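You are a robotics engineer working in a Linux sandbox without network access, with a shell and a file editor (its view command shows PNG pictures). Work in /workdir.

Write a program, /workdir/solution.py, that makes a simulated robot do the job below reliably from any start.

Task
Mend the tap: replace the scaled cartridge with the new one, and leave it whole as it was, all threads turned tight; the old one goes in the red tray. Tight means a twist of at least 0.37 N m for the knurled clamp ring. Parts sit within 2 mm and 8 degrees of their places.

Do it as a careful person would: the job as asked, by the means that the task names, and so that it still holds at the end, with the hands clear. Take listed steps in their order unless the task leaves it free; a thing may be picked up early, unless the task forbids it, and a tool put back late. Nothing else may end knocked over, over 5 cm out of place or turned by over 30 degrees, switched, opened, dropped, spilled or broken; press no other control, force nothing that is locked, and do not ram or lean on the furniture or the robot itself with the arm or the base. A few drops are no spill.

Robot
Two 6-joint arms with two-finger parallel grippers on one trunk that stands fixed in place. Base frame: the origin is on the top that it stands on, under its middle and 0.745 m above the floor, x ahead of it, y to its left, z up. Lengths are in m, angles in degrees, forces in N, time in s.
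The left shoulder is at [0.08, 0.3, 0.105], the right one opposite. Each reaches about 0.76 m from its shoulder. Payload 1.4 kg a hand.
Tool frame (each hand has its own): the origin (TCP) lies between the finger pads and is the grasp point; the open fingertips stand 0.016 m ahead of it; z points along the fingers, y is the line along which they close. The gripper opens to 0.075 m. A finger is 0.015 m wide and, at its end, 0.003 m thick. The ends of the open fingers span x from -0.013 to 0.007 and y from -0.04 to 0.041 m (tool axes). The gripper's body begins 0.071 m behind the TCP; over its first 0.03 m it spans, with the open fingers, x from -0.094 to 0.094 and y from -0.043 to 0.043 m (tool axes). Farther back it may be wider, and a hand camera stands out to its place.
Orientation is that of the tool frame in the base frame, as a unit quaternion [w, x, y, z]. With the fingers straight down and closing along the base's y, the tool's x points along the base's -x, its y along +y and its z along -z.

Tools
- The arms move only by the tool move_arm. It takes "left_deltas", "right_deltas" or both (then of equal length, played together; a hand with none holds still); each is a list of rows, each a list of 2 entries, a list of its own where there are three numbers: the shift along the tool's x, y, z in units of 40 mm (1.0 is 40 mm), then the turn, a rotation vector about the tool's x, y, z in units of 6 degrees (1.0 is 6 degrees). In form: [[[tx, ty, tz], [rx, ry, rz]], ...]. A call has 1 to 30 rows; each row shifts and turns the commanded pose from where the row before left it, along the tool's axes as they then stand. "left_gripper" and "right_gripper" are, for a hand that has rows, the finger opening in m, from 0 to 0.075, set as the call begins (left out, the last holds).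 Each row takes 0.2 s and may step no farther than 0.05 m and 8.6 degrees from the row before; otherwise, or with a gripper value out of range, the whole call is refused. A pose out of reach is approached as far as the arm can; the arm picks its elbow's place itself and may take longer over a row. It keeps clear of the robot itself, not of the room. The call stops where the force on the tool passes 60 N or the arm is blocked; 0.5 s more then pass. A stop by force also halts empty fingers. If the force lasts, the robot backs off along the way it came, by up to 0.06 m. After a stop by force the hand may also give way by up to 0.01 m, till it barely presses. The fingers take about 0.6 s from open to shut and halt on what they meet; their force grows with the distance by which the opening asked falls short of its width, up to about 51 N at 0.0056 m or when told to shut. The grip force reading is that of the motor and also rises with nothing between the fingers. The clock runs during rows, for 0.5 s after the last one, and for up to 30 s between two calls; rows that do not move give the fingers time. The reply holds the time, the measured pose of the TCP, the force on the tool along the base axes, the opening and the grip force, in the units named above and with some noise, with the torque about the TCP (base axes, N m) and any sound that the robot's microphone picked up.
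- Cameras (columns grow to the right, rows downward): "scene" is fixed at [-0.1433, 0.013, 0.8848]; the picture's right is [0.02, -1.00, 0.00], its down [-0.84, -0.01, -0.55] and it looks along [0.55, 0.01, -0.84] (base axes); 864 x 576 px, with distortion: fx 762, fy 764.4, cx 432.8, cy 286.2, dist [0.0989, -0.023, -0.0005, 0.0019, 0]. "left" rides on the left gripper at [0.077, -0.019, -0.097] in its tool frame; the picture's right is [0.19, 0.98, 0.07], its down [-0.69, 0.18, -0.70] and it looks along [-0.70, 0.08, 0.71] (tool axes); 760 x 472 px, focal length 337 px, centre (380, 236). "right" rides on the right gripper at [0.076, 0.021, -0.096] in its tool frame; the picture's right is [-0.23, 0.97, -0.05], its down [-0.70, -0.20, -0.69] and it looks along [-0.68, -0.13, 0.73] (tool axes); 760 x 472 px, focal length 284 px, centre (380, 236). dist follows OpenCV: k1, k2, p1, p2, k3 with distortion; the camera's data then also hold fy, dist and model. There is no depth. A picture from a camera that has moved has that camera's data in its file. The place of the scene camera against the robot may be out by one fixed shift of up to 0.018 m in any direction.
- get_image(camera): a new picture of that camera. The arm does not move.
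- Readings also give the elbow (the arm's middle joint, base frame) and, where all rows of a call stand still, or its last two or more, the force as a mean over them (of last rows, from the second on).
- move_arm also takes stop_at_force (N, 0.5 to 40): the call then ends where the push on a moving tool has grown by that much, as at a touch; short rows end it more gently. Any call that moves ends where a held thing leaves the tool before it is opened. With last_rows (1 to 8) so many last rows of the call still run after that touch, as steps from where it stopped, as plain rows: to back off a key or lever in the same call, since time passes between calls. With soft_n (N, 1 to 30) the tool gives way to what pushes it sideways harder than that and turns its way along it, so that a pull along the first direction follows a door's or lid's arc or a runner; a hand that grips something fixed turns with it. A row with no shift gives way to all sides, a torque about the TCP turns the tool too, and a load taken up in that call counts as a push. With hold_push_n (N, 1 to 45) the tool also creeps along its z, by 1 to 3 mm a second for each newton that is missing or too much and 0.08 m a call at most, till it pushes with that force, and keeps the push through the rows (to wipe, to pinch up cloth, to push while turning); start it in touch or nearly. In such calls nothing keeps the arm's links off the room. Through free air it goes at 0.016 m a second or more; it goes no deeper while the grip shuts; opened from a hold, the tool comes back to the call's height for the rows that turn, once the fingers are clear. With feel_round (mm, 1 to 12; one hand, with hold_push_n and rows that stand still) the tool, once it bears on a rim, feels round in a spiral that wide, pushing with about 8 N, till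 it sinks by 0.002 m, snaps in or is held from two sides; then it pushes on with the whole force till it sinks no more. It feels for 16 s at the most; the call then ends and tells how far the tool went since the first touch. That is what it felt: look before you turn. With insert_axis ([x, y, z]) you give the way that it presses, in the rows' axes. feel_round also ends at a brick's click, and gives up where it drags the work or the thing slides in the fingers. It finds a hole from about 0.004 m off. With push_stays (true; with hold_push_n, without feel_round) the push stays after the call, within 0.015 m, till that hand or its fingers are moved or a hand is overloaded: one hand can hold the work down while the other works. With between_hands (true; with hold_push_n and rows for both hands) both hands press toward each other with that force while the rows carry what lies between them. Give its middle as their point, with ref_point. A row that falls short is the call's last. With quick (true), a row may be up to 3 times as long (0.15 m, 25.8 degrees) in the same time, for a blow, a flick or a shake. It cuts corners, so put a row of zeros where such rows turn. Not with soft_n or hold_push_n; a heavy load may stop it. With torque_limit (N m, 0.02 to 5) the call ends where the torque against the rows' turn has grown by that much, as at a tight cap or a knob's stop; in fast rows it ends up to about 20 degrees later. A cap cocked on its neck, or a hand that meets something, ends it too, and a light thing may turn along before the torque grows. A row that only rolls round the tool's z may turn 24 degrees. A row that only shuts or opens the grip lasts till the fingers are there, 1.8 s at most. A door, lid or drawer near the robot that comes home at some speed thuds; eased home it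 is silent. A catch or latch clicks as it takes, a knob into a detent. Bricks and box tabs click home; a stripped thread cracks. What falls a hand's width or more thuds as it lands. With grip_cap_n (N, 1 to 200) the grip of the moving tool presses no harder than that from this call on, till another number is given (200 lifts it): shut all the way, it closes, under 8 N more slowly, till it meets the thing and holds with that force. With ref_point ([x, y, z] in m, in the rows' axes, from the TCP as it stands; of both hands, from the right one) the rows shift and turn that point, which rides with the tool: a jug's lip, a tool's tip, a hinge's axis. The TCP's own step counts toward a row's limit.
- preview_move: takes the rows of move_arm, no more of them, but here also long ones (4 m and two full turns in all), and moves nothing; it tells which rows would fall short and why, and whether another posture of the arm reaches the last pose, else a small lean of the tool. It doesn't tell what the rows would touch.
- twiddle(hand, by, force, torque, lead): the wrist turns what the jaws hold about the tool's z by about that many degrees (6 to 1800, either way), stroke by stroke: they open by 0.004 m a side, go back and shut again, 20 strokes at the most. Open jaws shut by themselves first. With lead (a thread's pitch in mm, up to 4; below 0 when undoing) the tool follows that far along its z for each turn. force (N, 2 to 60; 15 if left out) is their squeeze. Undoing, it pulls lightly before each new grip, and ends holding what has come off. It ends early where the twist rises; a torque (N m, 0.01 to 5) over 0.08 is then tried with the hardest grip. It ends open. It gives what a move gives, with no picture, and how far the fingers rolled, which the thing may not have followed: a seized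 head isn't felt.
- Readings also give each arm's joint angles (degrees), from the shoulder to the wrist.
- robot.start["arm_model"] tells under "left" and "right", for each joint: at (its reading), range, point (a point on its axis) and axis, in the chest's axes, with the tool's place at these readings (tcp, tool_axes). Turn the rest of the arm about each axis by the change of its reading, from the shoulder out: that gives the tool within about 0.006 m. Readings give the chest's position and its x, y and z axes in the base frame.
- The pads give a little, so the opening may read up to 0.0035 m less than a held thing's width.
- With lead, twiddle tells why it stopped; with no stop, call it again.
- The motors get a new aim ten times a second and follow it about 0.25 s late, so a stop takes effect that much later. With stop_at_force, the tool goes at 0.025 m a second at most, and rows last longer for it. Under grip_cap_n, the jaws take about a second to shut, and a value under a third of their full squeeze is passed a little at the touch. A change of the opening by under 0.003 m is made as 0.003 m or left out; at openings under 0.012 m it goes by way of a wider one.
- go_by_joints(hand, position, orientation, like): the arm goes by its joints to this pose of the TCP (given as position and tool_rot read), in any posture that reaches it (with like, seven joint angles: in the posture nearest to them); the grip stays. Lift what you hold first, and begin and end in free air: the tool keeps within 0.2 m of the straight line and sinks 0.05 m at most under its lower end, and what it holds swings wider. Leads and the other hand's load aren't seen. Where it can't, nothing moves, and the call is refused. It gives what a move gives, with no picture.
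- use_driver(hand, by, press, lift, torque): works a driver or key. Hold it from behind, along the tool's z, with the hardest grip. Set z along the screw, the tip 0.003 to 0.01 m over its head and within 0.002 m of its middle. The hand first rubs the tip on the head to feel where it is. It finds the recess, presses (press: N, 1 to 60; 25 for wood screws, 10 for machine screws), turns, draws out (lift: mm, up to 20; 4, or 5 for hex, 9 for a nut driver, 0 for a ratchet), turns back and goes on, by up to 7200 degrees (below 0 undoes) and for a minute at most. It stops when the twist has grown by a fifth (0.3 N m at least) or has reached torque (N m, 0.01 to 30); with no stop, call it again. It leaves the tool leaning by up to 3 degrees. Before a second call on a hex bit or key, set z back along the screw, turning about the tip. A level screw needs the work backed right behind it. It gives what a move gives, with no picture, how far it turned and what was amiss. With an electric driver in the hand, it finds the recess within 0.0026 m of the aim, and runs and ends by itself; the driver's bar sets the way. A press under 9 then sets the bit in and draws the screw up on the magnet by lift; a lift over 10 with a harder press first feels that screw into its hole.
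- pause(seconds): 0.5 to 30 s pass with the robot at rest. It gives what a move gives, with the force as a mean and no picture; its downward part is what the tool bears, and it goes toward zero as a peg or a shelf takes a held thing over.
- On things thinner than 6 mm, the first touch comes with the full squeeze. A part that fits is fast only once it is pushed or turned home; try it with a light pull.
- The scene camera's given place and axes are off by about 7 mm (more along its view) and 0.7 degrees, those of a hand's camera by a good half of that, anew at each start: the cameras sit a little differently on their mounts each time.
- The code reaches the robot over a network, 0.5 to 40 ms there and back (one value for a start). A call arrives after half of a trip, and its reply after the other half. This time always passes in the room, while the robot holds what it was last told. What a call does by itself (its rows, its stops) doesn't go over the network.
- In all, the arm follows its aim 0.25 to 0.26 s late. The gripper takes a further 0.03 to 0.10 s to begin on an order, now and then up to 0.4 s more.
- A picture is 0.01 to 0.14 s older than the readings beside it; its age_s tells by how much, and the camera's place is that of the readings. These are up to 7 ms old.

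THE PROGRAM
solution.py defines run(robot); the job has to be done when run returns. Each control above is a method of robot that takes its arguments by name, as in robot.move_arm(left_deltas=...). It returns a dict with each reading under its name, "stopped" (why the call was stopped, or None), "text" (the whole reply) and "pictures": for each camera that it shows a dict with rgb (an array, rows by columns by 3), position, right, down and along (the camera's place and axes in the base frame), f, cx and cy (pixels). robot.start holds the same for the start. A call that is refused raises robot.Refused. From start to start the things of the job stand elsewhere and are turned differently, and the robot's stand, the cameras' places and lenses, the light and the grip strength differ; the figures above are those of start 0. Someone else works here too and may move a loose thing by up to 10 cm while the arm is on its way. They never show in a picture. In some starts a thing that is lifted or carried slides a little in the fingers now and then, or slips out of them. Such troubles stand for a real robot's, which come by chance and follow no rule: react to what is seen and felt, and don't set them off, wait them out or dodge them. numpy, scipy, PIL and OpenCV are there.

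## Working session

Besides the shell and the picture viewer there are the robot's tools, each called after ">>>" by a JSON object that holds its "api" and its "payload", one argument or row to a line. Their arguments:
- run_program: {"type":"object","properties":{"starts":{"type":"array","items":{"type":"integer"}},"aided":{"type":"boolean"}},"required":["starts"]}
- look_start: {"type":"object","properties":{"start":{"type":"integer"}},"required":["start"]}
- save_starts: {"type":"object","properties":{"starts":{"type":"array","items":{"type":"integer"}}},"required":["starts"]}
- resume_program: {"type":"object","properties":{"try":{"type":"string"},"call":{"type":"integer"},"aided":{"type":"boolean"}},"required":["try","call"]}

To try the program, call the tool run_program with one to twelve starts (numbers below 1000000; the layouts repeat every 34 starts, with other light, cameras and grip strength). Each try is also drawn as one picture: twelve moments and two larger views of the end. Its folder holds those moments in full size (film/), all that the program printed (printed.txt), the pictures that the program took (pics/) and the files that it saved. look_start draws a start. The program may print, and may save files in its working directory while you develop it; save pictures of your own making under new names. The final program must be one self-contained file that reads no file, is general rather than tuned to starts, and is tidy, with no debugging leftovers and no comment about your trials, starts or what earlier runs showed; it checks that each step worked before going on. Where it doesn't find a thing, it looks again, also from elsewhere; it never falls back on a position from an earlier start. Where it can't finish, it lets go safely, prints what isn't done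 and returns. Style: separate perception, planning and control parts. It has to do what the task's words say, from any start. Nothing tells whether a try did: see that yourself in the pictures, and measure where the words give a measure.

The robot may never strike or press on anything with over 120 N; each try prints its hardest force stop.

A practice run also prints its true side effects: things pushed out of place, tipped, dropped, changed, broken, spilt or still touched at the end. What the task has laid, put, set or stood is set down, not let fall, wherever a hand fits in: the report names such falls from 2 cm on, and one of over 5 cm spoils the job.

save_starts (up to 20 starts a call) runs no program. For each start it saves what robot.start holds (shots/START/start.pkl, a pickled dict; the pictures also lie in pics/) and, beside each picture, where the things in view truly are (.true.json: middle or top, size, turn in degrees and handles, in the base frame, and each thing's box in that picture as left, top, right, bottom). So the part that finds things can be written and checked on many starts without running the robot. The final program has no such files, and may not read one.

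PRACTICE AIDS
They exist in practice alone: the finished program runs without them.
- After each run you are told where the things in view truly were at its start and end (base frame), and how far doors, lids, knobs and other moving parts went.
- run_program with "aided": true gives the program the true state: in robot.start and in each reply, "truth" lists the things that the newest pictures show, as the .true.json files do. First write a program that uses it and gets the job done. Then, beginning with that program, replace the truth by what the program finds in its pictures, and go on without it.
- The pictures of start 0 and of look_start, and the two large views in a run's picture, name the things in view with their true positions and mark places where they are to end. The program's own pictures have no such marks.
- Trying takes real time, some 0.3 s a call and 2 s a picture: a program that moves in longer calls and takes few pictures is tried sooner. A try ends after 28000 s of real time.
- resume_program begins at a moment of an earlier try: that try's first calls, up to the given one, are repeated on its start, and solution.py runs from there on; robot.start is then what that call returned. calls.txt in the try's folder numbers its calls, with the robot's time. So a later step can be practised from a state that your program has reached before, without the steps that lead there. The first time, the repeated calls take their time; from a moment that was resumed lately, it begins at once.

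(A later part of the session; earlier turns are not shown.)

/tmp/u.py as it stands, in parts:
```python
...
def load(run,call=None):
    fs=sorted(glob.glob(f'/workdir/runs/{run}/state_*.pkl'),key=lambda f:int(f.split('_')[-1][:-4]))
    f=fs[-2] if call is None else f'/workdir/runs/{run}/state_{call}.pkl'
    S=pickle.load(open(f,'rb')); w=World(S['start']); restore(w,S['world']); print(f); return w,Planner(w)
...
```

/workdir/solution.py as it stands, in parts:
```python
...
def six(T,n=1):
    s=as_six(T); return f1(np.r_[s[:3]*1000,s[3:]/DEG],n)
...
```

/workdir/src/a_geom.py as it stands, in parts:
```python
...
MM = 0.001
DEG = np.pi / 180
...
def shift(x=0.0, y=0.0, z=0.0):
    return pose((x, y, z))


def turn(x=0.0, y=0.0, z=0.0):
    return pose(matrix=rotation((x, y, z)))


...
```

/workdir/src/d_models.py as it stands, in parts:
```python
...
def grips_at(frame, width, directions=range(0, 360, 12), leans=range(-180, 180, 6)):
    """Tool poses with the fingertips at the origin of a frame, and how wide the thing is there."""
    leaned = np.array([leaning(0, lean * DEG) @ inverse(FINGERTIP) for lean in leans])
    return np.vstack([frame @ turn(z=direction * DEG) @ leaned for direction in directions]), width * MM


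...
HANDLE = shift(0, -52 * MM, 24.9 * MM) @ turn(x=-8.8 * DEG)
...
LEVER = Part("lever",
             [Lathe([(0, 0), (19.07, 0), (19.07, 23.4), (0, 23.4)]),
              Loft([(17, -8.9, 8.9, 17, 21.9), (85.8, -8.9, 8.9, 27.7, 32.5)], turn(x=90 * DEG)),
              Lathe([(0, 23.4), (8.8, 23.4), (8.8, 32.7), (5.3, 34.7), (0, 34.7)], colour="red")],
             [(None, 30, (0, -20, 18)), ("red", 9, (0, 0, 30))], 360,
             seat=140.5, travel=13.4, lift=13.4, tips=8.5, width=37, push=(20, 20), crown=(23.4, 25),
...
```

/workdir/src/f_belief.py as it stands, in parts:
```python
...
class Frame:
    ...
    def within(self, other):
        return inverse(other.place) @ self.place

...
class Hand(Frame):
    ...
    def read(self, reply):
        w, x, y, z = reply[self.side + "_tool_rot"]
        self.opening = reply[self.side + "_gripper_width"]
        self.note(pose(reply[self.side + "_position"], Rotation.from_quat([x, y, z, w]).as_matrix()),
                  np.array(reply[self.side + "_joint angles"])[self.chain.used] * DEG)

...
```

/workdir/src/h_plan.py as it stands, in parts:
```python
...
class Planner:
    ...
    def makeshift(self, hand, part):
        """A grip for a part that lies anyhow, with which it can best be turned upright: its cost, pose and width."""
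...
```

```bash
cd /workdir && cat src/j_job.py
```

```text
# ======================================================================================
# Skills, part 1: moving about and looking
# ======================================================================================

MIDDLE = np.array([0.32, 0.1, 0.0])  # of the space that both arms reach


class Missing(Trouble):
    """A thing is not where it was believed to be."""

    def __init__(self, thing):
        super().__init__("the " + thing.name + " is not where it was")
        self.thing = thing


class Looking:
    def __init__(self, robot):
        self.robot, self.world = robot, World(robot.start)
        self.plan, self.tap = Planner(self.world), self.world.tap
        self.arms = []
        self.arms += [Arm(robot, self.world, hand, self.arms) for hand in self.world.hands]
        self.left, self.right = self.arms
        self.holding_tap, self.holding_joints = False, None

    def travel(self, arm, target, opening=OPEN):
        """Goes to a pose along a clear way; what the hand carries stays in its fingers."""
        opening = None if self.world.held_by(arm.hand) else opening
        arm.move(self.plan.route(arm.hand, target, opening), FAST, opening=opening)

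    def rest(self, *arms):
        """Takes arms out of the way."""
        for arm in arms:
            if arm is self.right and self.holding_tap:
                self.holding_tap = False
                arm.relax()
                arm.hand.strain()
                arm.toward(raised(arm.hand.place, 0.015) @ shift(z=-0.05))
            if length(self.plan.rest(arm.hand)[:3, 3] - arm.hand.position) > 0.03:
                self.travel(arm, self.plan.rest(arm.hand))

    def view(self, name):
        return View(self.world, name, self.robot.get_image(camera=name)["pictures"][name])

    def look(self, arm, *needed, also=()):
        """Takes a picture with a hand's camera and follows things in it; the needed ones must be there."""
        view = self.view(arm.side)
        for thing in needed:
            if view.follow(thing) is False:
                raise Missing(thing)
        for thing in filter(self.world.known, also):
            view.follow(thing)
        return view

    def outlooks(self, near):
        """Pictures of the table, at first around a position, from more and more places."""
        self.rest(self.right, self.left)
        yield self.view("scene")
        for point, arm in itertools.product((near, MIDDLE + [0, 0.2, 0], MIDDLE - [0, 0.2, 0]), self.arms):
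            self.rest(self.right, self.left)
            try:
                outlook = self.plan.viewpoint(arm.hand, point * [1, 1, 0], 0.38, (0, 12, 24))
            except Unreachable:
                continue
            self.travel(arm, outlook)
            yield self.view(arm.side)
            yield self.view("scene")

    def close_ups(self, arm, thing):
        """Close pictures of a thing, each from another side."""
        earlier = []
        for _ in range(4):
            self.travel(arm, self.plan.close_up(arm.hand, thing, earlier))
            earlier.append(unit(thing.middle - arm.hand.camera.position))
            yield self.view(arm.side)

    def inspect(self, thing):
        """Looks closely at a find until two pictures agree on how it lies, and tells whether they did."""
        on_tap, misses, finds = thing.parent is self.tap, 0, []
        arm, other = sorted(self.arms, key=lambda arm: 0 if on_tap else length(thing.middle - arm.chain.foot))
        self.rest(other)
        for view in self.close_ups(arm, thing):
            if not (view.spot_on_tap(thing) if on_tap else view.spot(thing, thing.middle, 0)):
                misses += 1
            elif any(length(thing.middle - spot) < 0.01 and thing.place[:3, 2] @ axis > 0.97 for spot, axis in finds):
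                return True
            else:
                finds.append((thing.middle, thing.place[:3, 2]))
            if misses > 1 + bool(finds):
                break
        thing.lose()
        return False

    def seek(self, thing, near, radius):
        """Looks for a thing around a position."""
        if isinstance(thing.model, Part) and length((self.tap.position - near)[:2]) < 0.05:
            thing.attach(self.tap, shift(z=thing.model.seat) @ turn(z=heading(thing.within(self.tap))), doubt(5, 5))
            if self.inspect(thing):
                return
        dismissed = []
        for count, view in enumerate(self.outlooks(near)):
            if view.spot(thing, near, radius + 0.05 * count, dismissed=dismissed):
                with contextlib.suppress(Unreachable):
                    if self.inspect(thing):
                        return
                dismissed.append(thing.middle)
        thing.parent, thing.pose = None, pose(near)
        raise Trouble("the " + thing.name + " cannot be found")

    def survey(self):
        """Finds the things, and learns how the cameras sit and how far off the arms' readings are."""
        world, confirmed = self.world, set()
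        for arm in self.arms:
            self.view(arm.side).check_mount()
        for _ in range(2):
            view = self.view("scene")
            for thing in (self.tap, world.grey_tray, world.red_tray):
                if not world.known(thing):
                    view.spot(thing, MIDDLE, 1.0)
            self.rest(self.right, self.left)
        for thing in (self.tap, world.grey_tray):
            if not world.known(thing):
                self.seek(thing, MIDDLE, 1.0)
        view = self.view("scene")
        view.spot_leaflet()
        view.spot(world.new, world.grey_tray.position, 0.2, upright=True)
        loose = (world.grey_tray, world.red_tray, world.new)
        for arm in self.arms:
            self.travel(arm, self.plan.viewpoint(arm.hand, self.tap.position + UP * 0.07, 0.32, (12, 24, 36),
                                                 self.plan.on_tap()))
            view = self.look(arm, self.tap, also=[*loose, world.leaflet])
            view.check_mount()
            confirmed |= view.confirmed
            if not world.known(world.leaflet):
                view.spot_leaflet()
        for thing in loose:
            if thing not in confirmed:
                self.seek(thing, MIDDLE, 1.0)

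    def find_key(self, part):
        """Finds which way the lug of a standing cartridge points, looking from as many sides as that takes."""
        headings, scores = np.arange(0, 360, 4) * DEG, 0
        for view in self.close_ups(self.left, part):
            if view.follow(part) is False:
                raise Missing(part)
            scores += view.key_scores(part, headings)
            best = headings[np.argmax(scores)]
            part.pose = part.pose @ turn(z=best - heading(part.place))
            part.loosen(doubt(0, (0, 0, 2)))
            if scores.max() - scores[np.abs(wrap(headings - best)) > 25 * DEG].max() > 12:
                return


# ======================================================================================
# Skills, part 2: picking up and putting down
# ======================================================================================

class Handling(Looking):
    def close_on(self, arm, part, grip):
        """Shuts the fingers, which draw the part to their middle and square it up."""
        arm.fingers(0.0)
        if not arm.holds(part):
            arm.release(part)
            raise Trouble("the fingers did not get hold of the " + part.name) if part.seated else Missing(part)
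        held, pads = part.within(arm.hand), part.model.tips + 8 * MM
        if part.makeshift:
            held = nudge(as_six(held @ grip) * [1, 0, 1, 0, 1, 0]) @ inverse(grip)
        else:
            direction, lean = part.model.squared(bearing(-inverse(held)[:3, 0])), np.arctan2(-held[0, 2], -held[2, 2])
            held = pose(apply(held, UP * pads) * [1, 0, 1]) @ inverse(leaning(direction, lean)) @ shift(z=-pads)
        self.world.hold(arm.hand, part, held)

    def grasp(self, arm, part, choose_grip):
        """Closes in on a part, starting anew whenever it turns out to be elsewhere, and takes hold of it."""
        guide = self.tap if part.seated else part
        for _ in range(6):
            grip, part.makeshift = choose_grip(arm.hand, part)
            self.travel(arm, lookout(part.place @ grip))
            self.look(arm, guide)
            if not arm.is_over(lookout(part.place @ grip), 12 * MM):
                continue
            arm.settle(lookout(part.place @ grip), 4 * MM)
            arm.slide(drawn(part.place @ grip, 16 * MM), opening=part.width + 0.025)
            self.look(arm, guide)
            if arm.is_over(drawn(part.place @ grip, 16 * MM), 6 * MM):
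                arm.slide(part.place @ grip)
                arm.settle(part.place @ grip, 1.5 * MM)
                if length((part.place @ grip)[:3, 3] - arm.hand.position) < 5 * MM:
                    return self.close_on(arm, part, grip)
                arm.hand.troubled.append(arm.hand.joints)
            arm.toward(drawn(arm.hand.place, 35 * MM))
        raise Trouble("the fingers cannot get round the " + part.name) if part.seated else Missing(part)

    def pick_up(self, part, arms, choose_grip):
        """Takes a loose part with the first of two arms that can grip it properly, or else anyhow. Gives that arm."""
        for arm in arms:
            if part.parent is arm.hand:
                return arm
        for arm in (arms[0], *arms):
            if arm is self.right:
                self.rest(self.right, self.left)
            if self.plan.can_pick(arm.hand, part):
                break
            self.rest(self.right)
        else:
            arm = min(arms, key=lambda arm: self.plan.makeshift(arm.hand, part)[0])
            choose_grip = self.plan.grip_anyhow
        self.grasp(arm, part, choose_grip)
        arm.rise(45 * MM if part.makeshift else 25 * MM)
        return arm

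    def set_down(self, arm, part, place, tray=None):
        """Puts a held part down at a place on the table or in a tray."""
        world = self.world
        guide = tray or world.grey_tray
        spot = inverse(guide.place) @ place

        def target():
            return world.resting(part, guide.place @ spot) @ inverse(part.pose)

        self.travel(arm, raised(target(), 45 * MM))
        self.look(arm, *[tray] * bool(tray), also=[part] if tray else [guide, part])
        arm.slide(raised(target(), 7 * MM))
        if not arm.touch_down(target()):
            raise Trouble("nothing was felt under the " + part.name)
        there = part.place if tilt(place) > 60 * DEG else pose(part.position) @ turn(z=heading(part.place))
        settling = doubt(3, 4) if part.makeshift else doubt((1, 1, 0.5), (0.2, 0.2, 2))
        world.stand(part, world.resting(part, there), settling, inherited=(1, 1, 0, 0, 0, 1))
        arm.release(part)
        arm.back_off()
        if part.makeshift and not self.inspect(part):
            raise Missing(part)
        self.look(arm, part)

    def park(self, arm, part, taker):
        self.set_down(arm, part, self.plan.parking(arm.hand, part, taker.hand))


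# ======================================================================================
# Skills, part 3: work on the tap, which the right hand holds down
# ======================================================================================

class Fitting(Handling):
    HOLD_FORCE, TWIST_HOLD_FORCE, PULL_FORCE = 24.0, 31.0, 38.0
    TIGHT = 0.64  # N m; well above what is asked, since the joints' friction takes a part of it

    def press_tap(self, force=HOLD_FORCE):
        """Presses on the tap's plate, less hard if the robot takes its arm for blocked."""
        for share in (1, 0.85, 0.7):
            with contextlib.suppress(Stopped):
                self.right.bear([self.holding_joints], -share * force * UP)
                break
        self.world.right.strain()
        self.tap.loosen(doubt((0.7, 0.7, 0), (0, 0, 0.7)))

    def hold_tap(self):
        """The right hand presses the tap's plate to the table, and stays so."""
        arm = self.right
        for _ in range(4):
            if self.holding_tap:
                return self.press_tap()
            spot = inverse(self.tap.place) @ self.plan.hold(arm.hand)
            far, near = raised(spot, 20 * MM) @ shift(z=-70 * MM), raised(spot, 8 * MM) @ shift(z=-8 * MM)
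            self.travel(arm, self.tap.place @ far, 0.0)
            self.look(arm, self.tap)
            if arm.is_over(self.tap.place @ far, 15 * MM):
                arm.slide(self.tap.place @ near)
                self.holding_tap = True
                self.look(arm, self.tap)
                if not arm.touch_down(self.tap.place @ spot, 13 * MM):
                    break
                self.holding_joints = arm.hand.joints
        raise Missing(self.tap)

    def look_from_both_sides(self, part):
        self.look(self.left, self.tap, also=[part])
        self.look(self.right, also=[self.tap, part])

    def rise_of(self, part):
        return part.within(self.tap)[2, 3] - part.model.seat

    def over_seat(self, part, angle, rise, aside=np.eye(4)):
        """The tool's pose with a held part so far above its seat."""
        return self.tap.place @ shift(z=part.model.seat + rise) @ turn(z=angle) @ aside @ inverse(part.pose)

    # ---- parts that slide ----

    def pull_off(self, part):
        """Pulls a held part straight up, a little harder whenever it does not come."""
        arm, start, first, force = self.left, self.world.left.place, self.rise_of(part), 4.0
        while self.rise_of(part) < part.model.travel + 3 * MM:
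            if force > self.PULL_FORCE:
                self.let_go_on_tap(part)
                raise Trouble("the " + part.name + " does not come off")
            before = self.rise_of(part)
            arm.bear(arm.line(raised(start, before - first)), force=force * UP)
            force = max(force + 3.0 - 0.3 * (self.rise_of(part) - before) / MM, 4.0)
        arm.toward(raised(start, part.model.lift + 15 * MM - first))
        self.look(arm, self.tap, also=[part])

    def line_up(self, part, angle):
        """Brings a held part over its seat, just short of where it begins to fit."""
        arm, model = self.left, part.model
        self.travel(arm, self.over_seat(part, angle, model.lift + 14 * MM))
        self.look_from_both_sides(part)
        arm.settle(self.over_seat(part, angle, model.lift + 10 * MM), 4 * MM)
        for _ in range(3):
            arm.slide(self.over_seat(part, angle, model.travel + 4 * MM))
            self.look_from_both_sides(part)
            if length(part.within(self.tap)[:2, 3]) < 2 * MM:
                break
        arm.settle(self.over_seat(part, angle, model.travel + 3 * MM), 0.6 * MM)

    def start_on(self, part, angle):
        """Lowers a part until it has begun to fit. If it lands on the rim, it is tipped and drawn over that."""
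        arm, rim, tip = self.left, part.model.travel, (-5 if part is self.world.new else 5) * DEG

        def lower(side, rise, offset, share, down, drag=0.0):
< truncated lines 320-340 >
...f(part) < 1 * MM):
            before = self.rise_of(part)
            target = raised(start, before - np.clip(before, 0, 5 * MM) - first)
            wiggle = (6, -6, 0) if stalls and part.model.period and before > 4 * MM else (0,)
            way = arm.line(*(axis @ turn(z=angle * DEG) @ inverse(axis) @ target for angle in wiggle))
            arm.bear(way, -force * UP, (0.008, 3 * DEG))
            if "snap" in arm.heard:
                return
            stalls = stalls + 1 if self.rise_of(part) > before - 3 * MM else 0
            force += 4.0 if stalls else 0.0

    def snap_home(self, part):
        """Presses on top of a part with the fingertips, which cannot slide off there, until it is heard to snap."""
        arm, on_top = self.left, self.plan.press(part)
        self.travel(arm, self.tap.place @ raised(on_top, 12 * MM), part.model.crown[1] * MM)
        self.look(arm, self.tap)
        arm.settle(self.tap.place @ raised(on_top, 5 * MM), 1 * MM)
        with contextlib.suppress(Stopped):
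            for force in (3, 16, 22, 28, 34, 40, 45, 50):
                if "snap" not in arm.heard:
                    arm.bear(arm.line(self.tap.place @ on_top), -force * UP, (0.008, 3 * DEG))
        arm.relax()
        arm.back_off()
        self.look_from_both_sides(part)
        if "snap" not in arm.heard:
            raise Trouble("the " + part.name + " does not snap into place")

    def let_go_on_tap(self, part):
        """Opens the fingers round a part that the tap guides, and looks how it sits."""
        self.left.relax()
        there = shift(z=part.model.seat + max(self.rise_of(part), 0)) @ turn(z=heading(part.within(self.tap)))
        part.attach(self.tap, there, doubt((0.7, 0.7, 3), (1, 1, 2.5)))
        self.left.release(part)
        self.left.back_off()
        self.look_from_both_sides(part)

    def confirm_seated(self, part):
        there = part.within(self.tap)
        if (self.rise_of(part) > 2.2 * MM or length(there[:2, 3]) > 2.5 * MM or tilt(there) > 4 * DEG
                or (part.model.period and abs(heading(there)) > 6 * DEG)):
            raise Trouble("the " + part.name + " does not sit in its place")
        self.world.seat(part)

    # ---- the clamp ring ----

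    def ring_grip(self, direction, lean, rise):
        return self.tap.place @ shift(z=RING.seat + rise) @ RING.grip(direction, lean)

    def hand_direction(self, near):
        """The left hand's direction against the tap, within half a turn of a given one."""
        return near + wrap(bearing(-self.world.left.within(self.tap)[:3, 0]) - near)

    def ring_arc(self, last, lean, rise, end_rise):
        first = self.hand_direction(last)
        return self.left.through([self.ring_grip(first + share * (last - first), lean, rise + share * (end_rise - rise))
                                  for share in np.linspace(0, 1, 25)[1:]])

    def reach_ring(self, direction, lean, rise):
        self.travel(self.left, lookout(self.ring_grip(direction, lean, rise)))
        self.look(self.left, self.tap)
        self.left.settle(lookout(self.ring_grip(direction, lean, rise)), 4 * MM)
        self.left.slide(self.ring_grip(direction, lean, rise + 10 * MM))

    def grip_ring(self, direction, lean, rise, force=200):
        """Swings the open hand round the ring and grips it anew."""
        arm, ring = self.left, self.world.ring
        ring.attach(self.tap, shift(z=RING.seat + rise), doubt((0.2, 0.2, 1), 0.3))
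        ring.makeshift = None
        arm.move(self.ring_arc(direction, lean, rise + 3 * MM, rise), FAST)
        self.look(arm, self.tap, also=[ring])
        arm.settle(self.ring_grip(direction, lean, rise), 1.5 * MM)
        arm.fingers(0.0, force)
        if not arm.holds(ring):
            arm.release(ring)
            raise Trouble("the fingers did not get hold of the clamp ring")

    def twist_ring(self, twist):
        """Twists the gripped ring more and more, following it as it gives. Tells whether it stood the full twist."""
        arm, start, axis = self.left, self.world.left.place, pose(self.tap.position)
        angles, felt = [0.0], []
        self.press_tap(self.TWIST_HOLD_FORCE)
        for share in np.minimum(0.4 + 0.2 * np.arange(10), 1):
            target = axis @ turn(z=angles[-1] + np.sign(twist) * 0.3 * DEG) @ inverse(axis) @ start
            arm.bear(arm.line(target), twist=share * twist)
            angles.append(heading(arm.hand.place @ inverse(start)))
            felt.append(arm.twist() / twist)
            stood = len(felt) > 4 and abs(angles[-1] - angles[-2]) < 0.7 * DEG and np.mean(felt[-2:]) > 0.75
            if stood or abs(angles[-1]) > 30 * DEG or (len(felt) > 4 and np.mean(felt[-3:]) < 0.25):
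                break
        arm.relax()
        self.press_tap()
        return stood

    def free_ring(self, direction, lean, rise):
        """Loosens a tight ring with a firm twist. One caught at the start of its thread is turned in a little."""
        self.left.release(self.world.ring)
        self.press_tap()
        self.grip_ring(direction, lean, rise)
        if self.rise_of(self.world.ring) > THREAD_LENGTH / 2:
            self.left.wind(self.ring_arc(direction - 50 * DEG, lean, rise, rise), 0.3)
        elif self.twist_ring(self.TIGHT):
            self.twist_ring(1.3 * self.TIGHT)

    def unscrew_ring(self):
        """Turns the ring stroke by stroke, and tries after each whether it lifts."""
        arm, ring = self.left, self.world.ring
        lean, low, high = self.plan.stroke()
        middle, rise = (low + high) / 2, np.clip(self.rise_of(ring), 0, THREAD_LENGTH)
        self.reach_ring(middle, lean, rise)
        for _ in range(int(7 * 2 * np.pi / (high - low))):
            self.grip_ring(low, lean, rise)
            end_rise = min(rise + (high - low) * THREAD_LEAD, THREAD_LENGTH)
            stuck = arm.wind(self.ring_arc(high, lean, rise, end_rise), 0.3)
            rise, start = min(rise + (self.hand_direction(middle) - low) * THREAD_LEAD, THREAD_LENGTH), arm.hand.place
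            if stuck:
                self.free_ring(middle, lean, rise)
            elif rise > 0.6 * THREAD_LENGTH:
                arm.bear(arm.line(raised(start, 5 * MM)), 2.5 * UP)
                if arm.hand.position[2] > start[2, 3] + 4.5 * MM:
                    self.world.hold(arm.hand, ring, inverse(RING.grip(high, lean)))
                    arm.move(self.ring_arc(middle, lean, rise + 12 * MM, RING.lift + 12 * MM), FAST)
                    return self.look(arm, self.tap, also=[ring])
            arm.release(ring)
        raise Trouble("the clamp ring does not come off")

    def screw_on_ring(self):
        """Runs the ring down with a light grip until it is snug, then tightens it. Tells whether it went home."""
        arm, ring = self.left, self.world.ring
        lean, low, high = self.plan.stroke()
        middle, rise = (low + high) / 2, np.clip(self.rise_of(ring), 0, THREAD_LENGTH)
        self.reach_ring(middle, lean, rise)
        for _ in range(int(6 * 2 * np.pi / (high - low))):
            self.grip_ring(high, lean, rise, 22)
            end_rise = max(rise - (high - low) * THREAD_LEAD, 0)
            snug = arm.wind(self.ring_arc(low, lean, rise, end_rise), 0.2, -1.5 * UP)
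            rise = max(rise - (high - self.hand_direction(middle)) * THREAD_LEAD, 0)
            arm.release(ring)
            if snug:
                self.press_tap()
                self.grip_ring(middle, lean, rise)
                home = self.rise_of(ring) < THREAD_LENGTH / 2
                stood = self.twist_ring(-self.TIGHT if home else -self.TIGHT / 2)
                arm.release(ring)
                if stood:
                    arm.back_off()
                    self.look_from_both_sides(ring)
                    return home
        return False


# ======================================================================================
# The job: each step goes on from whatever state it finds, so that it can be tried again
# ======================================================================================

class Job(Fitting):
    TRIES = 8

    def is_on_thread(self, part):
        return (part is self.world.ring and part.parent is self.tap and tilt(part.place) < Planner.UPRIGHT
                and self.rise_of(part) < THREAD_LENGTH + 3 * MM)

    def take_off(self, part):
        if part.parent is not self.tap:
            return
        self.hold_tap()
        if self.is_on_thread(part):
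            return self.unscrew_ring()
        upright = tilt(part.place) < Planner.UPRIGHT
        self.grasp(self.left, part, self.plan.grip_to_remove if upright else self.plan.grip_anyhow)
        self.pull_off(part)

    def put_aside(self, part):
        self.take_off(part)
        if part.parent is self.world.left:
            self.park(self.left, part, self.left)

    def discard(self, part):
        """Stands a part in the red tray; if the left hand cannot reach that, it leaves the part for the right one."""
        world, tray = self.world, self.world.red_tray
        self.take_off(part)
        for _ in range(4):
            if part.parent is world.table and world.inside(tray, part.position) > 0.018:
                return
            arm = self.pick_up(part, (self.right, self.left), self.plan.grip_to_remove)
            self.rest(*(other for other in self.arms if other is not arm))
            place = self.plan.tray_spot(arm.hand, part, self.holding_joints)
            if place is None:
                self.park(arm, part, self.right)
            else:
                self.set_down(arm, part, place, tray)
        raise Trouble("the " + part.name + " is not in the red tray")

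    def confirm_discarded(self, part):
        """Looks whether a part is still in the red tray, and otherwise puts it there again."""
        if part.parent is self.world.table and self.world.inside(self.world.red_tray, part.position) > 0:
            self.rest(self.right, self.left)
            self.travel(self.right, self.plan.close_up(self.world.right, part, []))
            self.look(self.right, self.world.red_tray, part)
        self.discard(part)

    def fetch(self, part):
        """Gets a part into the left hand so that it can go on the tap, and tells how it is to be turned there."""
        def choose_grip(hand, _):
            if part is self.world.new and hand is self.world.left:
                self.find_key(part)
            return self.plan.grip_to_fit(hand, part)

        for _ in range(7):
            arm = self.pick_up(part, self.arms, choose_grip)
            angle = self.plan.fitting_turn(part)
            if angle is not None:
                return angle
            self.park(arm, part, self.left)
        raise Trouble("the " + part.name + " cannot be held so that it fits")

    def put_on(self, part):
        """Slides a part on to the tap. If it is there already, it went on amiss and first comes off again."""
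        if part.parent is self.tap:
            self.put_aside(part)
        angle = self.fetch(part)
        if not self.holding_tap and self.world.left.position[1] < self.tap.position[1] + 0.05:
            self.rest(self.left)
        self.hold_tap()
        self.line_up(part, angle)
        self.left.heard = ""
        self.start_on(part, angle)
        self.push_home(part)
        self.let_go_on_tap(part)
        if part.model.crown and "snap" not in self.left.heard and self.rise_of(part) < 5 * MM:
            self.snap_home(part)

    def push_on(self, part):
        self.put_on(part)
        self.confirm_seated(part)

    def screw_on(self, ring):
        if not self.is_on_thread(ring):
            self.put_on(ring)
        self.hold_tap()
        if not (self.is_on_thread(ring) and self.screw_on_ring()):
            self.put_aside(ring)
            raise Trouble("the clamp ring does not run down its thread")
        self.confirm_seated(ring)

    def steps(self):
        world = self.world
        return [("find the tap, the trays and the new cartridge", self.survey),
                ("take off the lever", self.put_aside, world.lever),
                ("take off the dome", self.put_aside, world.dome),
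                ("unscrew the clamp ring", self.put_aside, world.ring),
                ("move the old cartridge to the red tray", self.discard, world.old),
                ("fit the new cartridge", self.push_on, world.new),
                ("screw the clamp ring tight", self.screw_on, world.ring),
                ("put on the dome", self.push_on, world.dome),
                ("put on the lever", self.push_on, world.lever),
                ("check that the old cartridge is still in the red tray", self.confirm_discarded, world.old)]

    def get_clear(self):
        """Takes the working hands up and away from whatever they were at."""
        for arm in self.arms:
            part = self.world.held_by(arm.hand)
            if part and length(part.within(self.tap)[:2, 3]) < 0.015 and self.rise_of(part) < part.model.lift:
                self.hold_tap()
                self.pull_off(part)
            elif not (arm is self.right and self.holding_tap) and self.plan.is_hemmed_in(arm.hand):
                if not part and arm.is_gripping():
                    arm.fingers(arm.hand.opening + 0.02)
                arm.rise(35 * MM)

    def recover(self, trouble):
        thing = getattr(trouble, "thing", None)
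        if not thing:
            self.world.left.troubled.append(self.world.left.joints)
        self.get_clear()
        if thing:
            self.rest(self.right, self.left)
            self.seek(thing, thing.position, 0.25)

    def attempt(self, action, *arguments):
        """Does a step. After a mishap, things are put in order and the step is tried again."""
        pending = []
        for _ in range(self.TRIES):
            try:
                while pending:
                    self.recover(pending[-1])
                    pending.pop()
                return action(*arguments)
            except Trouble as trouble:
                print("Trouble:", trouble)
                pending.append(trouble)
        raise pending[-1]

    def withdraw(self):
        """Puts down what the hands still hold, and takes them away."""
        for arm in self.arms:
            part = self.world.held_by(arm.hand)
            if part:
                with contextlib.suppress(Trouble, self.robot.Refused):
                    self.get_clear()
                    self.park(arm, part, arm)
        for arm in self.arms:
            with contextlib.suppress(Trouble, self.robot.Refused):
                self.rest(arm)


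def run(robot):
    job = Job(robot)
    steps = job.steps()
    try:
        while steps:
            job.attempt(*steps[0][1:])
            steps.pop(0)
        print("The tap is mended.")
    except (Trouble, robot.Refused) as trouble:
        print("Stopped:", trouble)
        print("Not done:", "; ".join(step[0] for step in steps))
    job.withdraw()
```

```bash
cd /workdir && cat src/d_models.py; cat /tmp/u.py
```

```text
# ======================================================================================
# Models of the hand and of the things (mm); a thing's origin is the middle of its underside
# ======================================================================================

FINGER = [(-40, -53.0, 7.1, 2.45, 18.7), (-13.1, -28.7, 7.1, 0.85, 7.5),
          (0.5, -16.6, 7.1, 0.05, 5.05), (13.95, -3.8, 6.95, -0.05, 2.8)]
FINGER_ROOT = [(-75, -60, 14, 2, 36), (-40, -54, 8, 2, 20)]
FINGERTIP = shift(1.6 * MM, 0, 14 * MM)
OPEN = 75 * MM
MAST = Lathe([(0, 0), (55, 0), (55, 900), (0, 900)])
FOOTPLATE = box((-52, 52), (-116, 116), (0, 36))  # under each arm, with the room that the robot keeps from it


def hand_solids(opening, weight=0.0):
    """The fingers and the gripper's body in the tool frame."""
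    half = opening / MM / 2
    counts = [14] * 4 + [10] * 4 + [8] * 4 + [0] * 4 + [3] * 4
    margin = 0.0 if weight else 0.7
    solids = [box((-45, 30), (-70, 70), (-110, -66), weight=0)]
    for side in (-1, 1):
        def sections(table):
            return [(z + margin, x0 - margin, x1 + margin, *sorted((side * (half + y0), side * (half + y1 + margin))))
                    for z, x0, x1, y0, y1 in table]
        solids += [Loft(sections(FINGER), colour="dark", weight=weight, counts=counts),
                   Loft(sections(FINGER_ROOT), weight=0)]
    return solids


class Model:
    """What a thing looks like.

    A clue is a patch that gives it away: a colour (None for many edges), a radius and a middle. The thing looks
    the same after a turn by period (degrees; 0 if it is round). bulk is what it fills, and roughness tells how
    far off its solids may be.
    """

    def __init__(self, name, solids, clues, period, bulk=None, roughness=1.0):
        self.name, self.solids, self.bulk = name, solids, bulk or solids
        self.clues = [(colour, radius * MM, np.array(middle) * MM) for colour, radius, middle in clues]
        _, self.size, self.middle = self.clues[0]
        self.period, self.roughness = period * DEG, roughness
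        self.hull = np.vstack([apply(solid.frame, solid.hull()) for solid in solids])

    def attitudes(self):
        """The orientations in which it is searched for."""
        return [turn(z=angle) for angle in np.arange(0, self.period, 7.5 * DEG)]

    def lowest(self, place):
        return apply(place, self.hull)[:, 2].min()


class Tray(Model):
    FLOOR = 4 * MM

    def __init__(self, name, colour, x, y, height):
        outside = Loft([(0, 3 - x, x - 3, 3 - y, y - 3), (height, -x, x, -y, y)], colour=colour, spacing=3.5)
        walls = [box(*spans, (0, height)) for side in (-1, 1)
                 for spans in ((sorted((side * x, side * (x - 5))), (-y, y)),
                               ((-x, x), sorted((side * y, side * (y - 5)))))]
        super().__init__(name, [outside], [(colour, (x + y) / 2, (0, 0, height / 2))], 90 if x == y else 180,
                         walls, roughness=7.0)
        self.half = np.array([x, y]) * MM


class Leaflet(Model):
    def __init__(self):
        sheet = shift(y=-74 * MM) @ turn(x=-30 * DEG)
        frames = ((-210, 210), (0, 297)), ((-201, 0), (7, 136)), ((0, 201), (136, 265)), ((-101, 101), (7, 265))
        super().__init__("leaflet", [Panel(x, z, sheet) for x, z in frames], [(None, 120, (0, 0, 128))], 360,
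                         [box((-220, 220), (-8, 30), (0, 305), frame=sheet)], roughness=3.0)

    def attitudes(self):
        """It is put up to be read, so it faces the robot."""
        return [attitude for attitude in super().attitudes() if attitude[0, 1] > 0.4]


class Part(Model):
    """A part of the tap.

    In the tap it sits at the height seat. It comes free when it has risen by travel, and is above everything
    when it has risen by lift. It is gripped with the fingertips at the height tips, where it is so wide, and with
    the hand turned by one of directions (degrees). push gives a firm and the hardest force to seat it with
    while it is held. A part that snaps into place has a crown: the height and the width at which to press on it.

    After a fall it may lie in one of lies (degrees about x and y), and is then taken by one of its makeshift
    grips. Tilted by up to righting (degrees), it comes upright by itself. It may also hang on the stem in one of
    hooks: a tilt, and how far aside and how high its middle is.
    """

    def __init__(self, *looks, seat, travel, lift, tips, width, push, lies, makeshift, righting, crown=None,
                 directions=range(0, 360, 10), square=False, roll_axis=None, hooks=()):
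        super().__init__(*looks)
        self.seat, self.travel, self.lift, self.tips, self.width = np.array([seat, travel, lift, tips, width]) * MM
        self.push, self.crown, self.directions, self.square = push, crown, np.array(directions) * DEG, square
        self.lies, self.makeshift, self.righting, self.roll_axis = lies, makeshift, righting * DEG, roll_axis
        self.hooks = hooks

    def attitudes(self):
        result = []
        for pitch, roll in [(0, 0), *self.lies]:
            lie = turn(x=pitch * DEG) @ turn(y=roll * DEG)
            count = 30 if self.period else 1 + round(17 * np.sin(tilt(lie)))
            result += [turn(z=2 * np.pi * k / count) @ lie for k in range(count)]
        return result

    def perches(self, angle):
        """Poses in which it may hang on the tap, on its way in or hooked over the stem, and their slack in mm."""
        result = [(shift(z=self.seat + rise) @ turn(z=angle), 1 + 2 * (rise / self.travel) ** 2)
                  for rise in np.arange(0, self.travel + 5 * MM, 5 * MM)]
        for side, (lean, aside, height) in itertools.product(range(0, 360, 30), self.hooks):
            result.append((turn(z=side * DEG) @ shift(aside * MM, 0, height * MM) @ turn(y=lean * DEG)
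                           @ turn(z=angle - side * DEG) @ pose(-self.middle), 3))
        return result

    def squared(self, direction):
        """The direction of a grip once the fingers have turned the part to lie flat against them."""
        return direction - self.square * wrap(direction, np.pi / 2)

    def grip(self, direction, lean):
        """The tool's pose in the part's frame."""
        return turn(z=direction) @ shift(0.5 * MM, 0, self.tips) @ leaning(0, lean) @ inverse(FINGERTIP)


def grips_at(frame, width, directions=range(0, 360, 12), leans=range(-180, 180, 6)):
    """Tool poses with the fingertips at the origin of a frame, and how wide the thing is there."""
    leaned = np.array([leaning(0, lean * DEG) @ inverse(FINGERTIP) for lean in leans])
    return np.vstack([frame @ turn(z=direction * DEG) @ leaned for direction in directions]), width * MM


def cartridge(name, colour):
    solids = [Lathe([(0, 0), (17.6, 0), (17.6, 36.1), (12, 36.1), (12, 47.3), (0, 47.9)], colour=colour),
              box((-4.55, 4.55), (-4.55, 4.55), (47.9, 67.6), spacing=1.0),
              box((-3.3, 3.3), (-21.1, -17.2), (22.5, 34), colour=colour, spacing=1.0)]
    return Part(name, solids, [(colour, 20, (0, 0, 25))], 360,
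                seat=86, travel=34.1, lift=34.1, tips=55.5, width=8.3, push=(20, 40), square=True,
                directions=[flat + askew for flat in range(0, 360, 90) for askew in (0, -15, 15)],
                lies=[(25, 0), (68, 0), (90, 0), (112, 0)], makeshift=[grips_at(shift(z=22 * MM), 36)], righting=22,
                hooks=[(13, 4, 141), (27, 8, 137), (42, 11, 136), (58, 13, 134), (75, 14, 133)])


PLATE_TOP = 20.4 * MM
THREAD_LENGTH, THREAD_LEAD = 4.5 * MM, 1.5 * MM / (2 * np.pi)
HANDLE = shift(0, -52 * MM, 24.9 * MM) @ turn(x=-8.8 * DEG)
ANY_TILT = [(angle, 0) for angle in range(30, 181, 30)]

TAP = Model("tap", [box((-65, 65), (-55, 55), (-0.5, 20.4), colour="blue", spacing=2.5),
                    Lathe([(0, 20.4), (30.8, 20.4), (30.8, 22), (28.1, 25), (28.1, 104), (0, 104)]),
                    Lathe([(18.35, 104), (21.1, 104), (21.1, 120.1), (18.35, 120.1)]).smooth_at(0),
                    rod((0, -20, 57.6), (0, -106, 79.1), 10.2),
                    rod((0, -106, 79.1), (0, -118.5, 77.6), 10.2),
                    rod((0, -106, 79), (0, -106.1, 56), 9, weight=0)], [("blue", 60, (0, 0, 15))], 360)
GREY_TRAY = Tray("grey tray", "blue", 100, 120, 12)
RED_TRAY = Tray("red tray", "red", 65, 65, 28)
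LEAFLET = Leaflet()
OLD_CARTRIDGE = cartridge("old cartridge", None)
NEW_CARTRIDGE = cartridge("new cartridge", "blue")
RING = Part("clamp ring",
            [Lathe([(21.3, 0), (24.9, 0), (24.9, 16.4), (12.6, 16.4), (12.6, 11.2), (21.3, 11.2)]).smooth_at(5)],
            [("brass", 25, (0, 0, 10)), (None, 25, (0, 0, 10))], 0,
            seat=110, travel=12.3, lift=44, tips=6.5, width=49, push=(4, 4),
            lies=ANY_TILT, makeshift=[grips_at(shift(z=8 * MM), 49)], righting=42,
            hooks=[(20, 7, 133), (40, 12, 138)])
DOME = Part("dome",
            [Lathe([(26, 0), (28.05, 0), (28.05, 23.3), (25.2, 28.3), (19, 31.5), (13.2, 33), (13.2, 31), (26, 24)])
             .smooth_at(7)],
            [(None, 28, (0, 0, 18))], 0,
            seat=104, travel=23.4, lift=50, tips=8.5, width=55.4, push=(20, 20), crown=(31.5, 34),
            lies=ANY_TILT, makeshift=[grips_at(shift(z=13 * MM), 55.4)], righting=42,
            hooks=[(20, 7, 139), (39, 14, 137)])
LEVER = Part("lever",
             [Lathe([(0, 0), (19.07, 0), (19.07, 23.4), (0, 23.4)]),
              Loft([(17, -8.9, 8.9, 17, 21.9), (85.8, -8.9, 8.9, 27.7, 32.5)], turn(x=90 * DEG)),
              Lathe([(0, 23.4), (8.8, 23.4), (8.8, 32.7), (5.3, 34.7), (0, 34.7)], colour="red")],
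             [(None, 30, (0, -20, 18)), ("red", 9, (0, 0, 30))], 360,
             seat=140.5, travel=13.4, lift=13.4, tips=8.5, width=37, push=(20, 20), crown=(23.4, 25),
             directions=(70, 80, 90, 100, 110),
             lies=[(20, 0), (-18, 0), (-36, 0), (2, 180), (-18, 180), (-36, 180),
                   (0, 35), (0, -35), (7, 90), (7, -90), (-36, 90), (-36, -90), (8, 138), (8, -138)],
             makeshift=[grips_at(HANDLE @ turn(y=side * 90 * DEG), width, (90, 270), range(-6, 46, 6))
                        for side, width in enumerate((17.8, 4.9, 17.8, 4.9))], righting=40, roll_axis=(0, 1, 0))
exec(open('/workdir/tools/dev.py').read())
def load(run,call=None):
    fs=sorted(glob.glob(f'/workdir/runs/{run}/state_*.pkl'),key=lambda f:int(f.split('_')[-1][:-4]))
    f=fs[-2] if call is None else f'/workdir/runs/{run}/state_{call}.pkl'
    S=pickle.load(open(f,'rb')); w=World(S['start']); restore(w,S['world']); print(f); return w,Planner(w)
def why(w,p,hand,part):
    for (grips,width),depth in itertools.product(part.model.makeshift,np.array([8,5,2,0,-4])*MM):
        tools=part.place@grips@shift(z=depth)
        corners = np.array([(x, y, 14, 1 / MM) for x in (-4, 7) for y in np.array([-1, 1]) * (width / MM / 2 + 13)])
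        above = (tools @ corners.T * MM)[:, 2].min(1) - w.floor(part.middle)
        ok=(tools[:, 2, 2] < -0.7) & (tools[:, 2, 0] < 0.55); ok2=ok& (above > 3.5 * MM)
        t=tools[ok2]
        if not len(t): print(' ',width,depth,ok.sum(),0); continue
        q,s=hand.readings_for(t); m=np.minimum(hand.chain.margin(q),(q[:,2]-hand.chain.low[2])/3-3*DEG); r=(s<.3*MM)&(m>2*DEG)
        if not r.any(): print(' ',width,depth,ok.sum(),len(t),0); continue
        c=p.clearance(hand,q[r],min(width+.02,OPEN),[part]); c2=p.clearance(hand,q[r],min(width+.01,OPEN),[part])
        c3={o.name[:4]:round(p.clearance(hand,q[r],min(width+.02,OPEN),[part,o]).max()*1000,1) for o in w.things}
        lk=np.isfinite(p.cost(hand,lookout(t[r]),OPEN,[part]))
        print(' ',width,depth,ok.sum(),len(t),r.sum(),'clear %.1f narrow %.1f'%(c.max()*1000,c2.max()*1000),'look',lk.sum(),'both',(lk&(c>.002)).sum(),{k:float(v) for k,v in c3.items() if v>c.max()*1000+.1})
if __name__=='__main__':
  for n,pn in (('031_start42','old'),('031_start44','new'),('031_start45','lever')):
    w,p=load(n); part=getattr(w,pn); print(six(part.place),'tilt',tilt(part.place)/DEG,part.place[:3,2])
    for h in w.hands: print(h.side); why(w,p,h,part)
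```

```bash
cd /workdir && cat src/i_control.py; sed -n 316,342p src/j_job.py
```

```text
# ======================================================================================
# Control of one arm, whose joints are springs with friction
# ======================================================================================

FAST, NEAR, SLOW, CREEP = (0.042, 8.2 * DEG), (0.016, 6 * DEG), (0.004, 2 * DEG), (0.001, 1 * DEG)


class Stopped(Trouble):
    """A move ended before its last row."""


class Dropped(Trouble):
    """What the hand held has left it."""

    def __init__(self, thing):
        super().__init__("the " + thing.name + " slipped out of the fingers")
        self.thing = thing


class Arm:
    """Moves an arm along joint readings. A pace is the longest shift and turn of one row."""
    STIFFNESS = np.array([80.0, 80.0, 80.0, 10.0, 10.0, 10.0])
    FRICTION = np.array([0.1, 0.24, 0.27, 0.22, 0.1, 0.15]) * DEG
    LONGEST_LEAD = 0.2

    def __init__(self, robot, world, hand, both):
        self.robot, self.world, self.hand, self.side, self.chain = robot, world, hand, hand.side, hand.chain
        self.aim, self.sag, self.way = hand.joints, np.zeros(6), np.zeros(6)
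        self.reply, self.both, self.heard = robot.start, both, ""

    def take(self, reply):
        for arm in self.both:
            arm.reply = reply
            arm.hand.read(reply)
            arm.heard += "".join(line for line in reply["text"].splitlines() if line.startswith("heard"))

    def holds(self, part):
        return abs(self.hand.opening - part.width) < 3.5 * MM and self.is_gripping()

    def is_gripping(self):
        return self.hand.opening > 1 * MM and self.reply[self.side + "_finger_force"] > 3

    def regain(self):
        """After a stop it is not known what the arm is told, so it is told to stay where it is."""
        self.aim = self.hand.joints
        try:
            self.take(self.robot.go_by_joints(hand=self.side, position=list(self.reply[self.side + "_position"]),
                                              orientation=list(self.reply[self.side + "_tool_rot"]),
                                              like=list(self.reply[self.side + "_joint angles"])))
        except self.robot.Refused:
            pass

    def send(self, aims, opening=None, **options):
        """Plays one row to each aim."""
        poses = self.chain.forward(np.vstack([self.aim, aims]))
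        rows = [[(step[:3] / 0.04).tolist(), (step[3:] / (6 * DEG)).tolist()]
                for step in np.round(as_six(inverse(poses[:-1]) @ poses[1:]), 9)]
        if opening is not None:
            options[self.side + "_gripper"] = float(np.clip(opening, 0, OPEN))
        for first in range(0, len(rows), 30):
            self.take(self.robot.move_arm(**{self.side + "_deltas": rows[first:first + 30]}, **options))
            self.aim = aims[:first + 30][-1]
            problem = self.reply["stopped"] or ("out of reach" in self.reply["text"] and "a pose was out of reach")
            for arm in self.both if problem else ():
                arm.regain()
            for held in filter(None, map(self.world.held_by, self.world.hands)):
                if held.parent.opening < max(held.width - 7 * MM, 0.3 * held.width):
                    held.lose()
                    raise Dropped(held)
            if problem:
                raise Stopped(str(problem))

    def follow(self, way, lead, pace, **options):
        """Goes along joint readings, with an aim that leads them by so much at the end."""
        way = np.vstack([self.hand.joints, way])

        def rows_needed(joints):
            poses = self.chain.forward(joints)
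            steps = as_six(inverse(poses[:-1]) @ poses[1:])
            rows = np.maximum(length(steps[:, :3]) / pace[0], length(steps[:, 3:]) / pace[1])
            return np.r_[0, np.cumsum(rows + 1e-9)]

        share = rows_needed(way)[:, None] / rows_needed(way)[-1]
        aims = np.clip(way + (1 - share) * (self.aim - way[0]) + share * lead,
                       self.chain.low + 0.3 * DEG, self.chain.high - 0.3 * DEG)
        aims[0] = self.aim
        gone = rows_needed(aims)
        speeds = np.ones(1) if gone[-1] < 0.6 else np.r_[0.7, np.ones(int(np.ceil(max(gone[-1] - 1.1, 0)))), 0.45]
        marks = np.cumsum(speeds) / speeds.sum() * gone[-1]
        self.send(np.array([np.interp(marks, gone, column) for column in aims.T]).T, **options)

    def through(self, targets):
        """The joint readings for a run of true tool poses."""
        joints, short = self.hand.readings_for(targets, self.hand.joints)
        if short.max() > 1 * MM or self.chain.margin(joints[-1]) < -1 * DEG:
            raise Unreachable("a pose is out of reach")
        return joints

    def line(self, *targets):
        """The joint readings along straight lines from where the tool is through the targets."""
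        return self.through([blend(A, B, share) for A, B in zip((self.hand.place, *targets), targets)
                             for share in np.linspace(0.1, 1, 10)])

    def lead_for(self, way):
        """By how much the aim has to lead so that friction stops each joint at the end of the way."""
        gaps = way[-1] - np.vstack([self.hand.joints, way])
        for joint, column in enumerate(gaps.T):
            clear = column[np.abs(column) > min(0.5 * DEG, np.abs(column).max() * 0.9)]
            if len(clear) and abs(clear[-1]) > 0.04 * DEG:
                self.way[joint] = np.sign(clear[-1])
        return self.sag + self.way * self.FRICTION

    def move(self, way, pace, **options):
        """Moves through free air, and learns from where the arm comes to rest."""
        self.follow(way, self.lead_for(way), pace, **options)
        self.sag = np.clip(self.sag + 0.3 * np.clip(way[-1] - self.hand.joints, -0.5 * DEG, 0.5 * DEG), -DEG, DEG)

    def slide(self, target, pace=NEAR, **options):
        self.move(self.line(target), pace, **options)

    def toward(self, target, **options):
        """Goes straight toward a pose, as far as the arm reaches."""
        targets = [blend(self.hand.place, target, share) for share in np.linspace(0.1, 1, 10)]
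        joints, short = self.hand.readings_for(targets, self.hand.joints)
        within = (short < 1 * MM) & (self.chain.margin(joints) > -1 * DEG)
        self.move(np.vstack([self.hand.joints, joints[within]]), NEAR, **options)

    def rise(self, height):
        self.toward(raised(self.hand.place, height))

    def back_off(self):
        """Leaves what the open fingers are round, for a place from which the camera sees it."""
        target = lookout(self.hand.place)
        self.toward(drawn(self.hand.place, 22 * MM))
        self.toward(target, opening=OPEN)

    def is_over(self, target, tolerance):
        return length((target[:3, 3] - self.hand.position)[:2]) < tolerance

    def settle(self, target, tolerance, tries=2):
        """Corrects the hand's place until it is within the tolerance sideways, and twice that in height."""
        for _ in range(tries):
            if length((target[:3, 3] - self.hand.position) * [1, 1, 0.5]) < tolerance:
                return
            self.slide(target)

    def bear(self, way, force=(0, 0, 0), pace=NEAR, twist=0.0, **options):
        """Goes along joint readings and ends up with a force at the fingertips and a twist about the vertical."""
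        tool, slopes = self.chain.slopes(way[-1] + self.hand.offsets)
        wrench = np.r_[force, np.cross(tool[:3, :3] @ FINGERTIP[:3, 3], force) + twist * UP]
        lead = wrench @ slopes / self.STIFFNESS
        lead /= max(length(slopes[:3] @ lead) / self.LONGEST_LEAD, 1)
        self.follow(way, self.lead_for(way) + lead, pace, **options)

    def wind(self, way, limit, force=(0, 0, 0)):
        """Turns along joint readings until the twist has grown by the limit. Tells whether it did."""
        try:
            self.bear(way, force, FAST, torque_limit=limit)
        except Stopped:
            return True
        return False

    def twist(self):
        """The torque about the vertical that the hand puts on what it holds."""
        return -self.reply[self.side + "_wrist_torque"][2]

    def relax(self):
        self.follow([self.hand.joints], self.sag, FAST)

    def fingers(self, opening, force=200):
        self.send([self.aim], opening, grip_cap_n=force)

    def release(self, part):
        """Opens the fingers round a part, after taking off any strain that would make the hand spring away."""
        if np.abs(self.aim - self.hand.joints - self.sag).max() > 0.5 * DEG:
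            self.relax()
        self.fingers(part.width + 0.02)

    def touch_down(self, target, deepest=20 * MM):
        """Lowers the hand to a pose, and on below it, until something stops it. Tells whether something did."""
        for depth in np.arange(4 * MM, deepest, 4 * MM):
            self.bear(self.line(raised(target, -depth)), pace=SLOW)
            if self.hand.position[2] > target[2, 3] - depth + 2.5 * MM:
                return True
        return False
        """Lowers a part until it has begun to fit. If it lands on the rim, it is tipped and drawn over that."""
        arm, rim, tip = self.left, part.model.travel, (-5 if part is self.world.new else 5) * DEG

        def lower(side, rise, offset, share, down, drag=0.0):
            aside = turn(z=side) @ shift(offset * MM) @ turn(y=share * tip) @ turn(z=-side)
            way = arm.line(self.over_seat(part, angle, rim + rise * MM, aside))
            arm.bear(way, -down * UP - drag * (self.tap.place @ turn(z=angle + side))[:3, 0], SLOW)
            return self.rise_of(part) < rim - 3.5 * MM

        if lower(0, -3, 0, 0, 2.5) or lower(0, -4, 0, 0, 6):
            return
        for side in (45 + 135 * np.arange(7)) * DEG:
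            lower(side, 5, 3, 1, 0)
            self.look_from_both_sides(part)
            lower(side, -1, 3, 1, 2)
            lower(side, -3, -1, 1, 3, 4)
            if lower(side, -6, 0, 0, 3, 2) or lower(side, -6, 0, 0, 6):
                return
        raise Trouble("the " + part.name + " does not go on")

    def push_home(self, part):
        """Pushes straight down. Whenever the part does not go on, it is pushed harder, and wiggled to find its key."""
        arm, start, first = self.left, self.world.left.place, self.rise_of(part)
        axis, (firm, hardest), force, stalls = pose(part.position), part.model.push, 4.0, 0
        while force <= hardest and not (stalls > 1 and force > firm and self.rise_of(part) < 1 * MM):
            before = self.rise_of(part)
            target = raised(start, before - np.clip(before, 0, 5 * MM) - first)
```

```bash
cd /workdir && export OMP_NUM_THREADS=1 OPENBLAS_NUM_THREADS=1 && cat > /tmp/v.py <<'E'
__name__='x'
exec(open('/tmp/u.py').read())
w,p=load('037_start103',601); part=w.lever
print(six(part.place), six(part.within(w.tap)), part.within(w.tap)[:3,:3].round(2), w.tap.position)
sets={'handle':LEVER.makeshift,
 'end':[grips_at(HANDLE @ shift(y=-26*MM) @ turn(y=side * 90 * DEG), width, (90, 270), range(-6, 46, 6)) for side, width in enumerate((17.8, 4.9, 17.8, 4.9))],
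 'root':[grips_at(HANDLE @ shift(y=20*MM) @ turn(y=side * 90 * DEG), width, (90, 270), range(-6, 46, 6)) for side, width in enumerate((17.8, 4.9, 17.8, 4.9))],
 'hubaxis':[grips_at(shift(z=17.3*MM) @ turn(x=90*DEG), 34.7, (0,180))],
 'hub':[grips_at(shift(z=8*MM), 37)]}
for k,v in sets.items():
    LEVER.makeshift=v
    print(k,[ (round(float(p.makeshift(h,part)[0]),1)) for h in w.hands])
E
python3 /tmp/v.py; ls runs | tail -30
```

```text
/workdir/runs/037_start103/state_601.pkl
[313.8 26.0 33.4 -38.9 -86.1 -67.3] [26.0 58.1 41.5 40.7 -77.7 13.8] [[ 0.23 -0.55 -0.81]
 [-0.24  0.77 -0.59]
 [ 0.94  0.33  0.05]] [ 0.26  0.06 -0.01]
handle [inf, inf]
end [inf, inf]
root [inf, inf]
hubaxis [inf, inf]
hub [11.6, 12.4]
029_start9
030_start2
031_start40
031_start41
031_start42
031_start43
031_start44
031_start45
031_start46
031_start47
032_start45
033_start44
034_start42
035_start102
035_start103
035_start104
035_start105
035_start106
035_start107
035_start116
035_start117
035_start126
035_start127
035_start128
035_start129
036_start107
037_start102
037_start103
037_start107
037_start116
```

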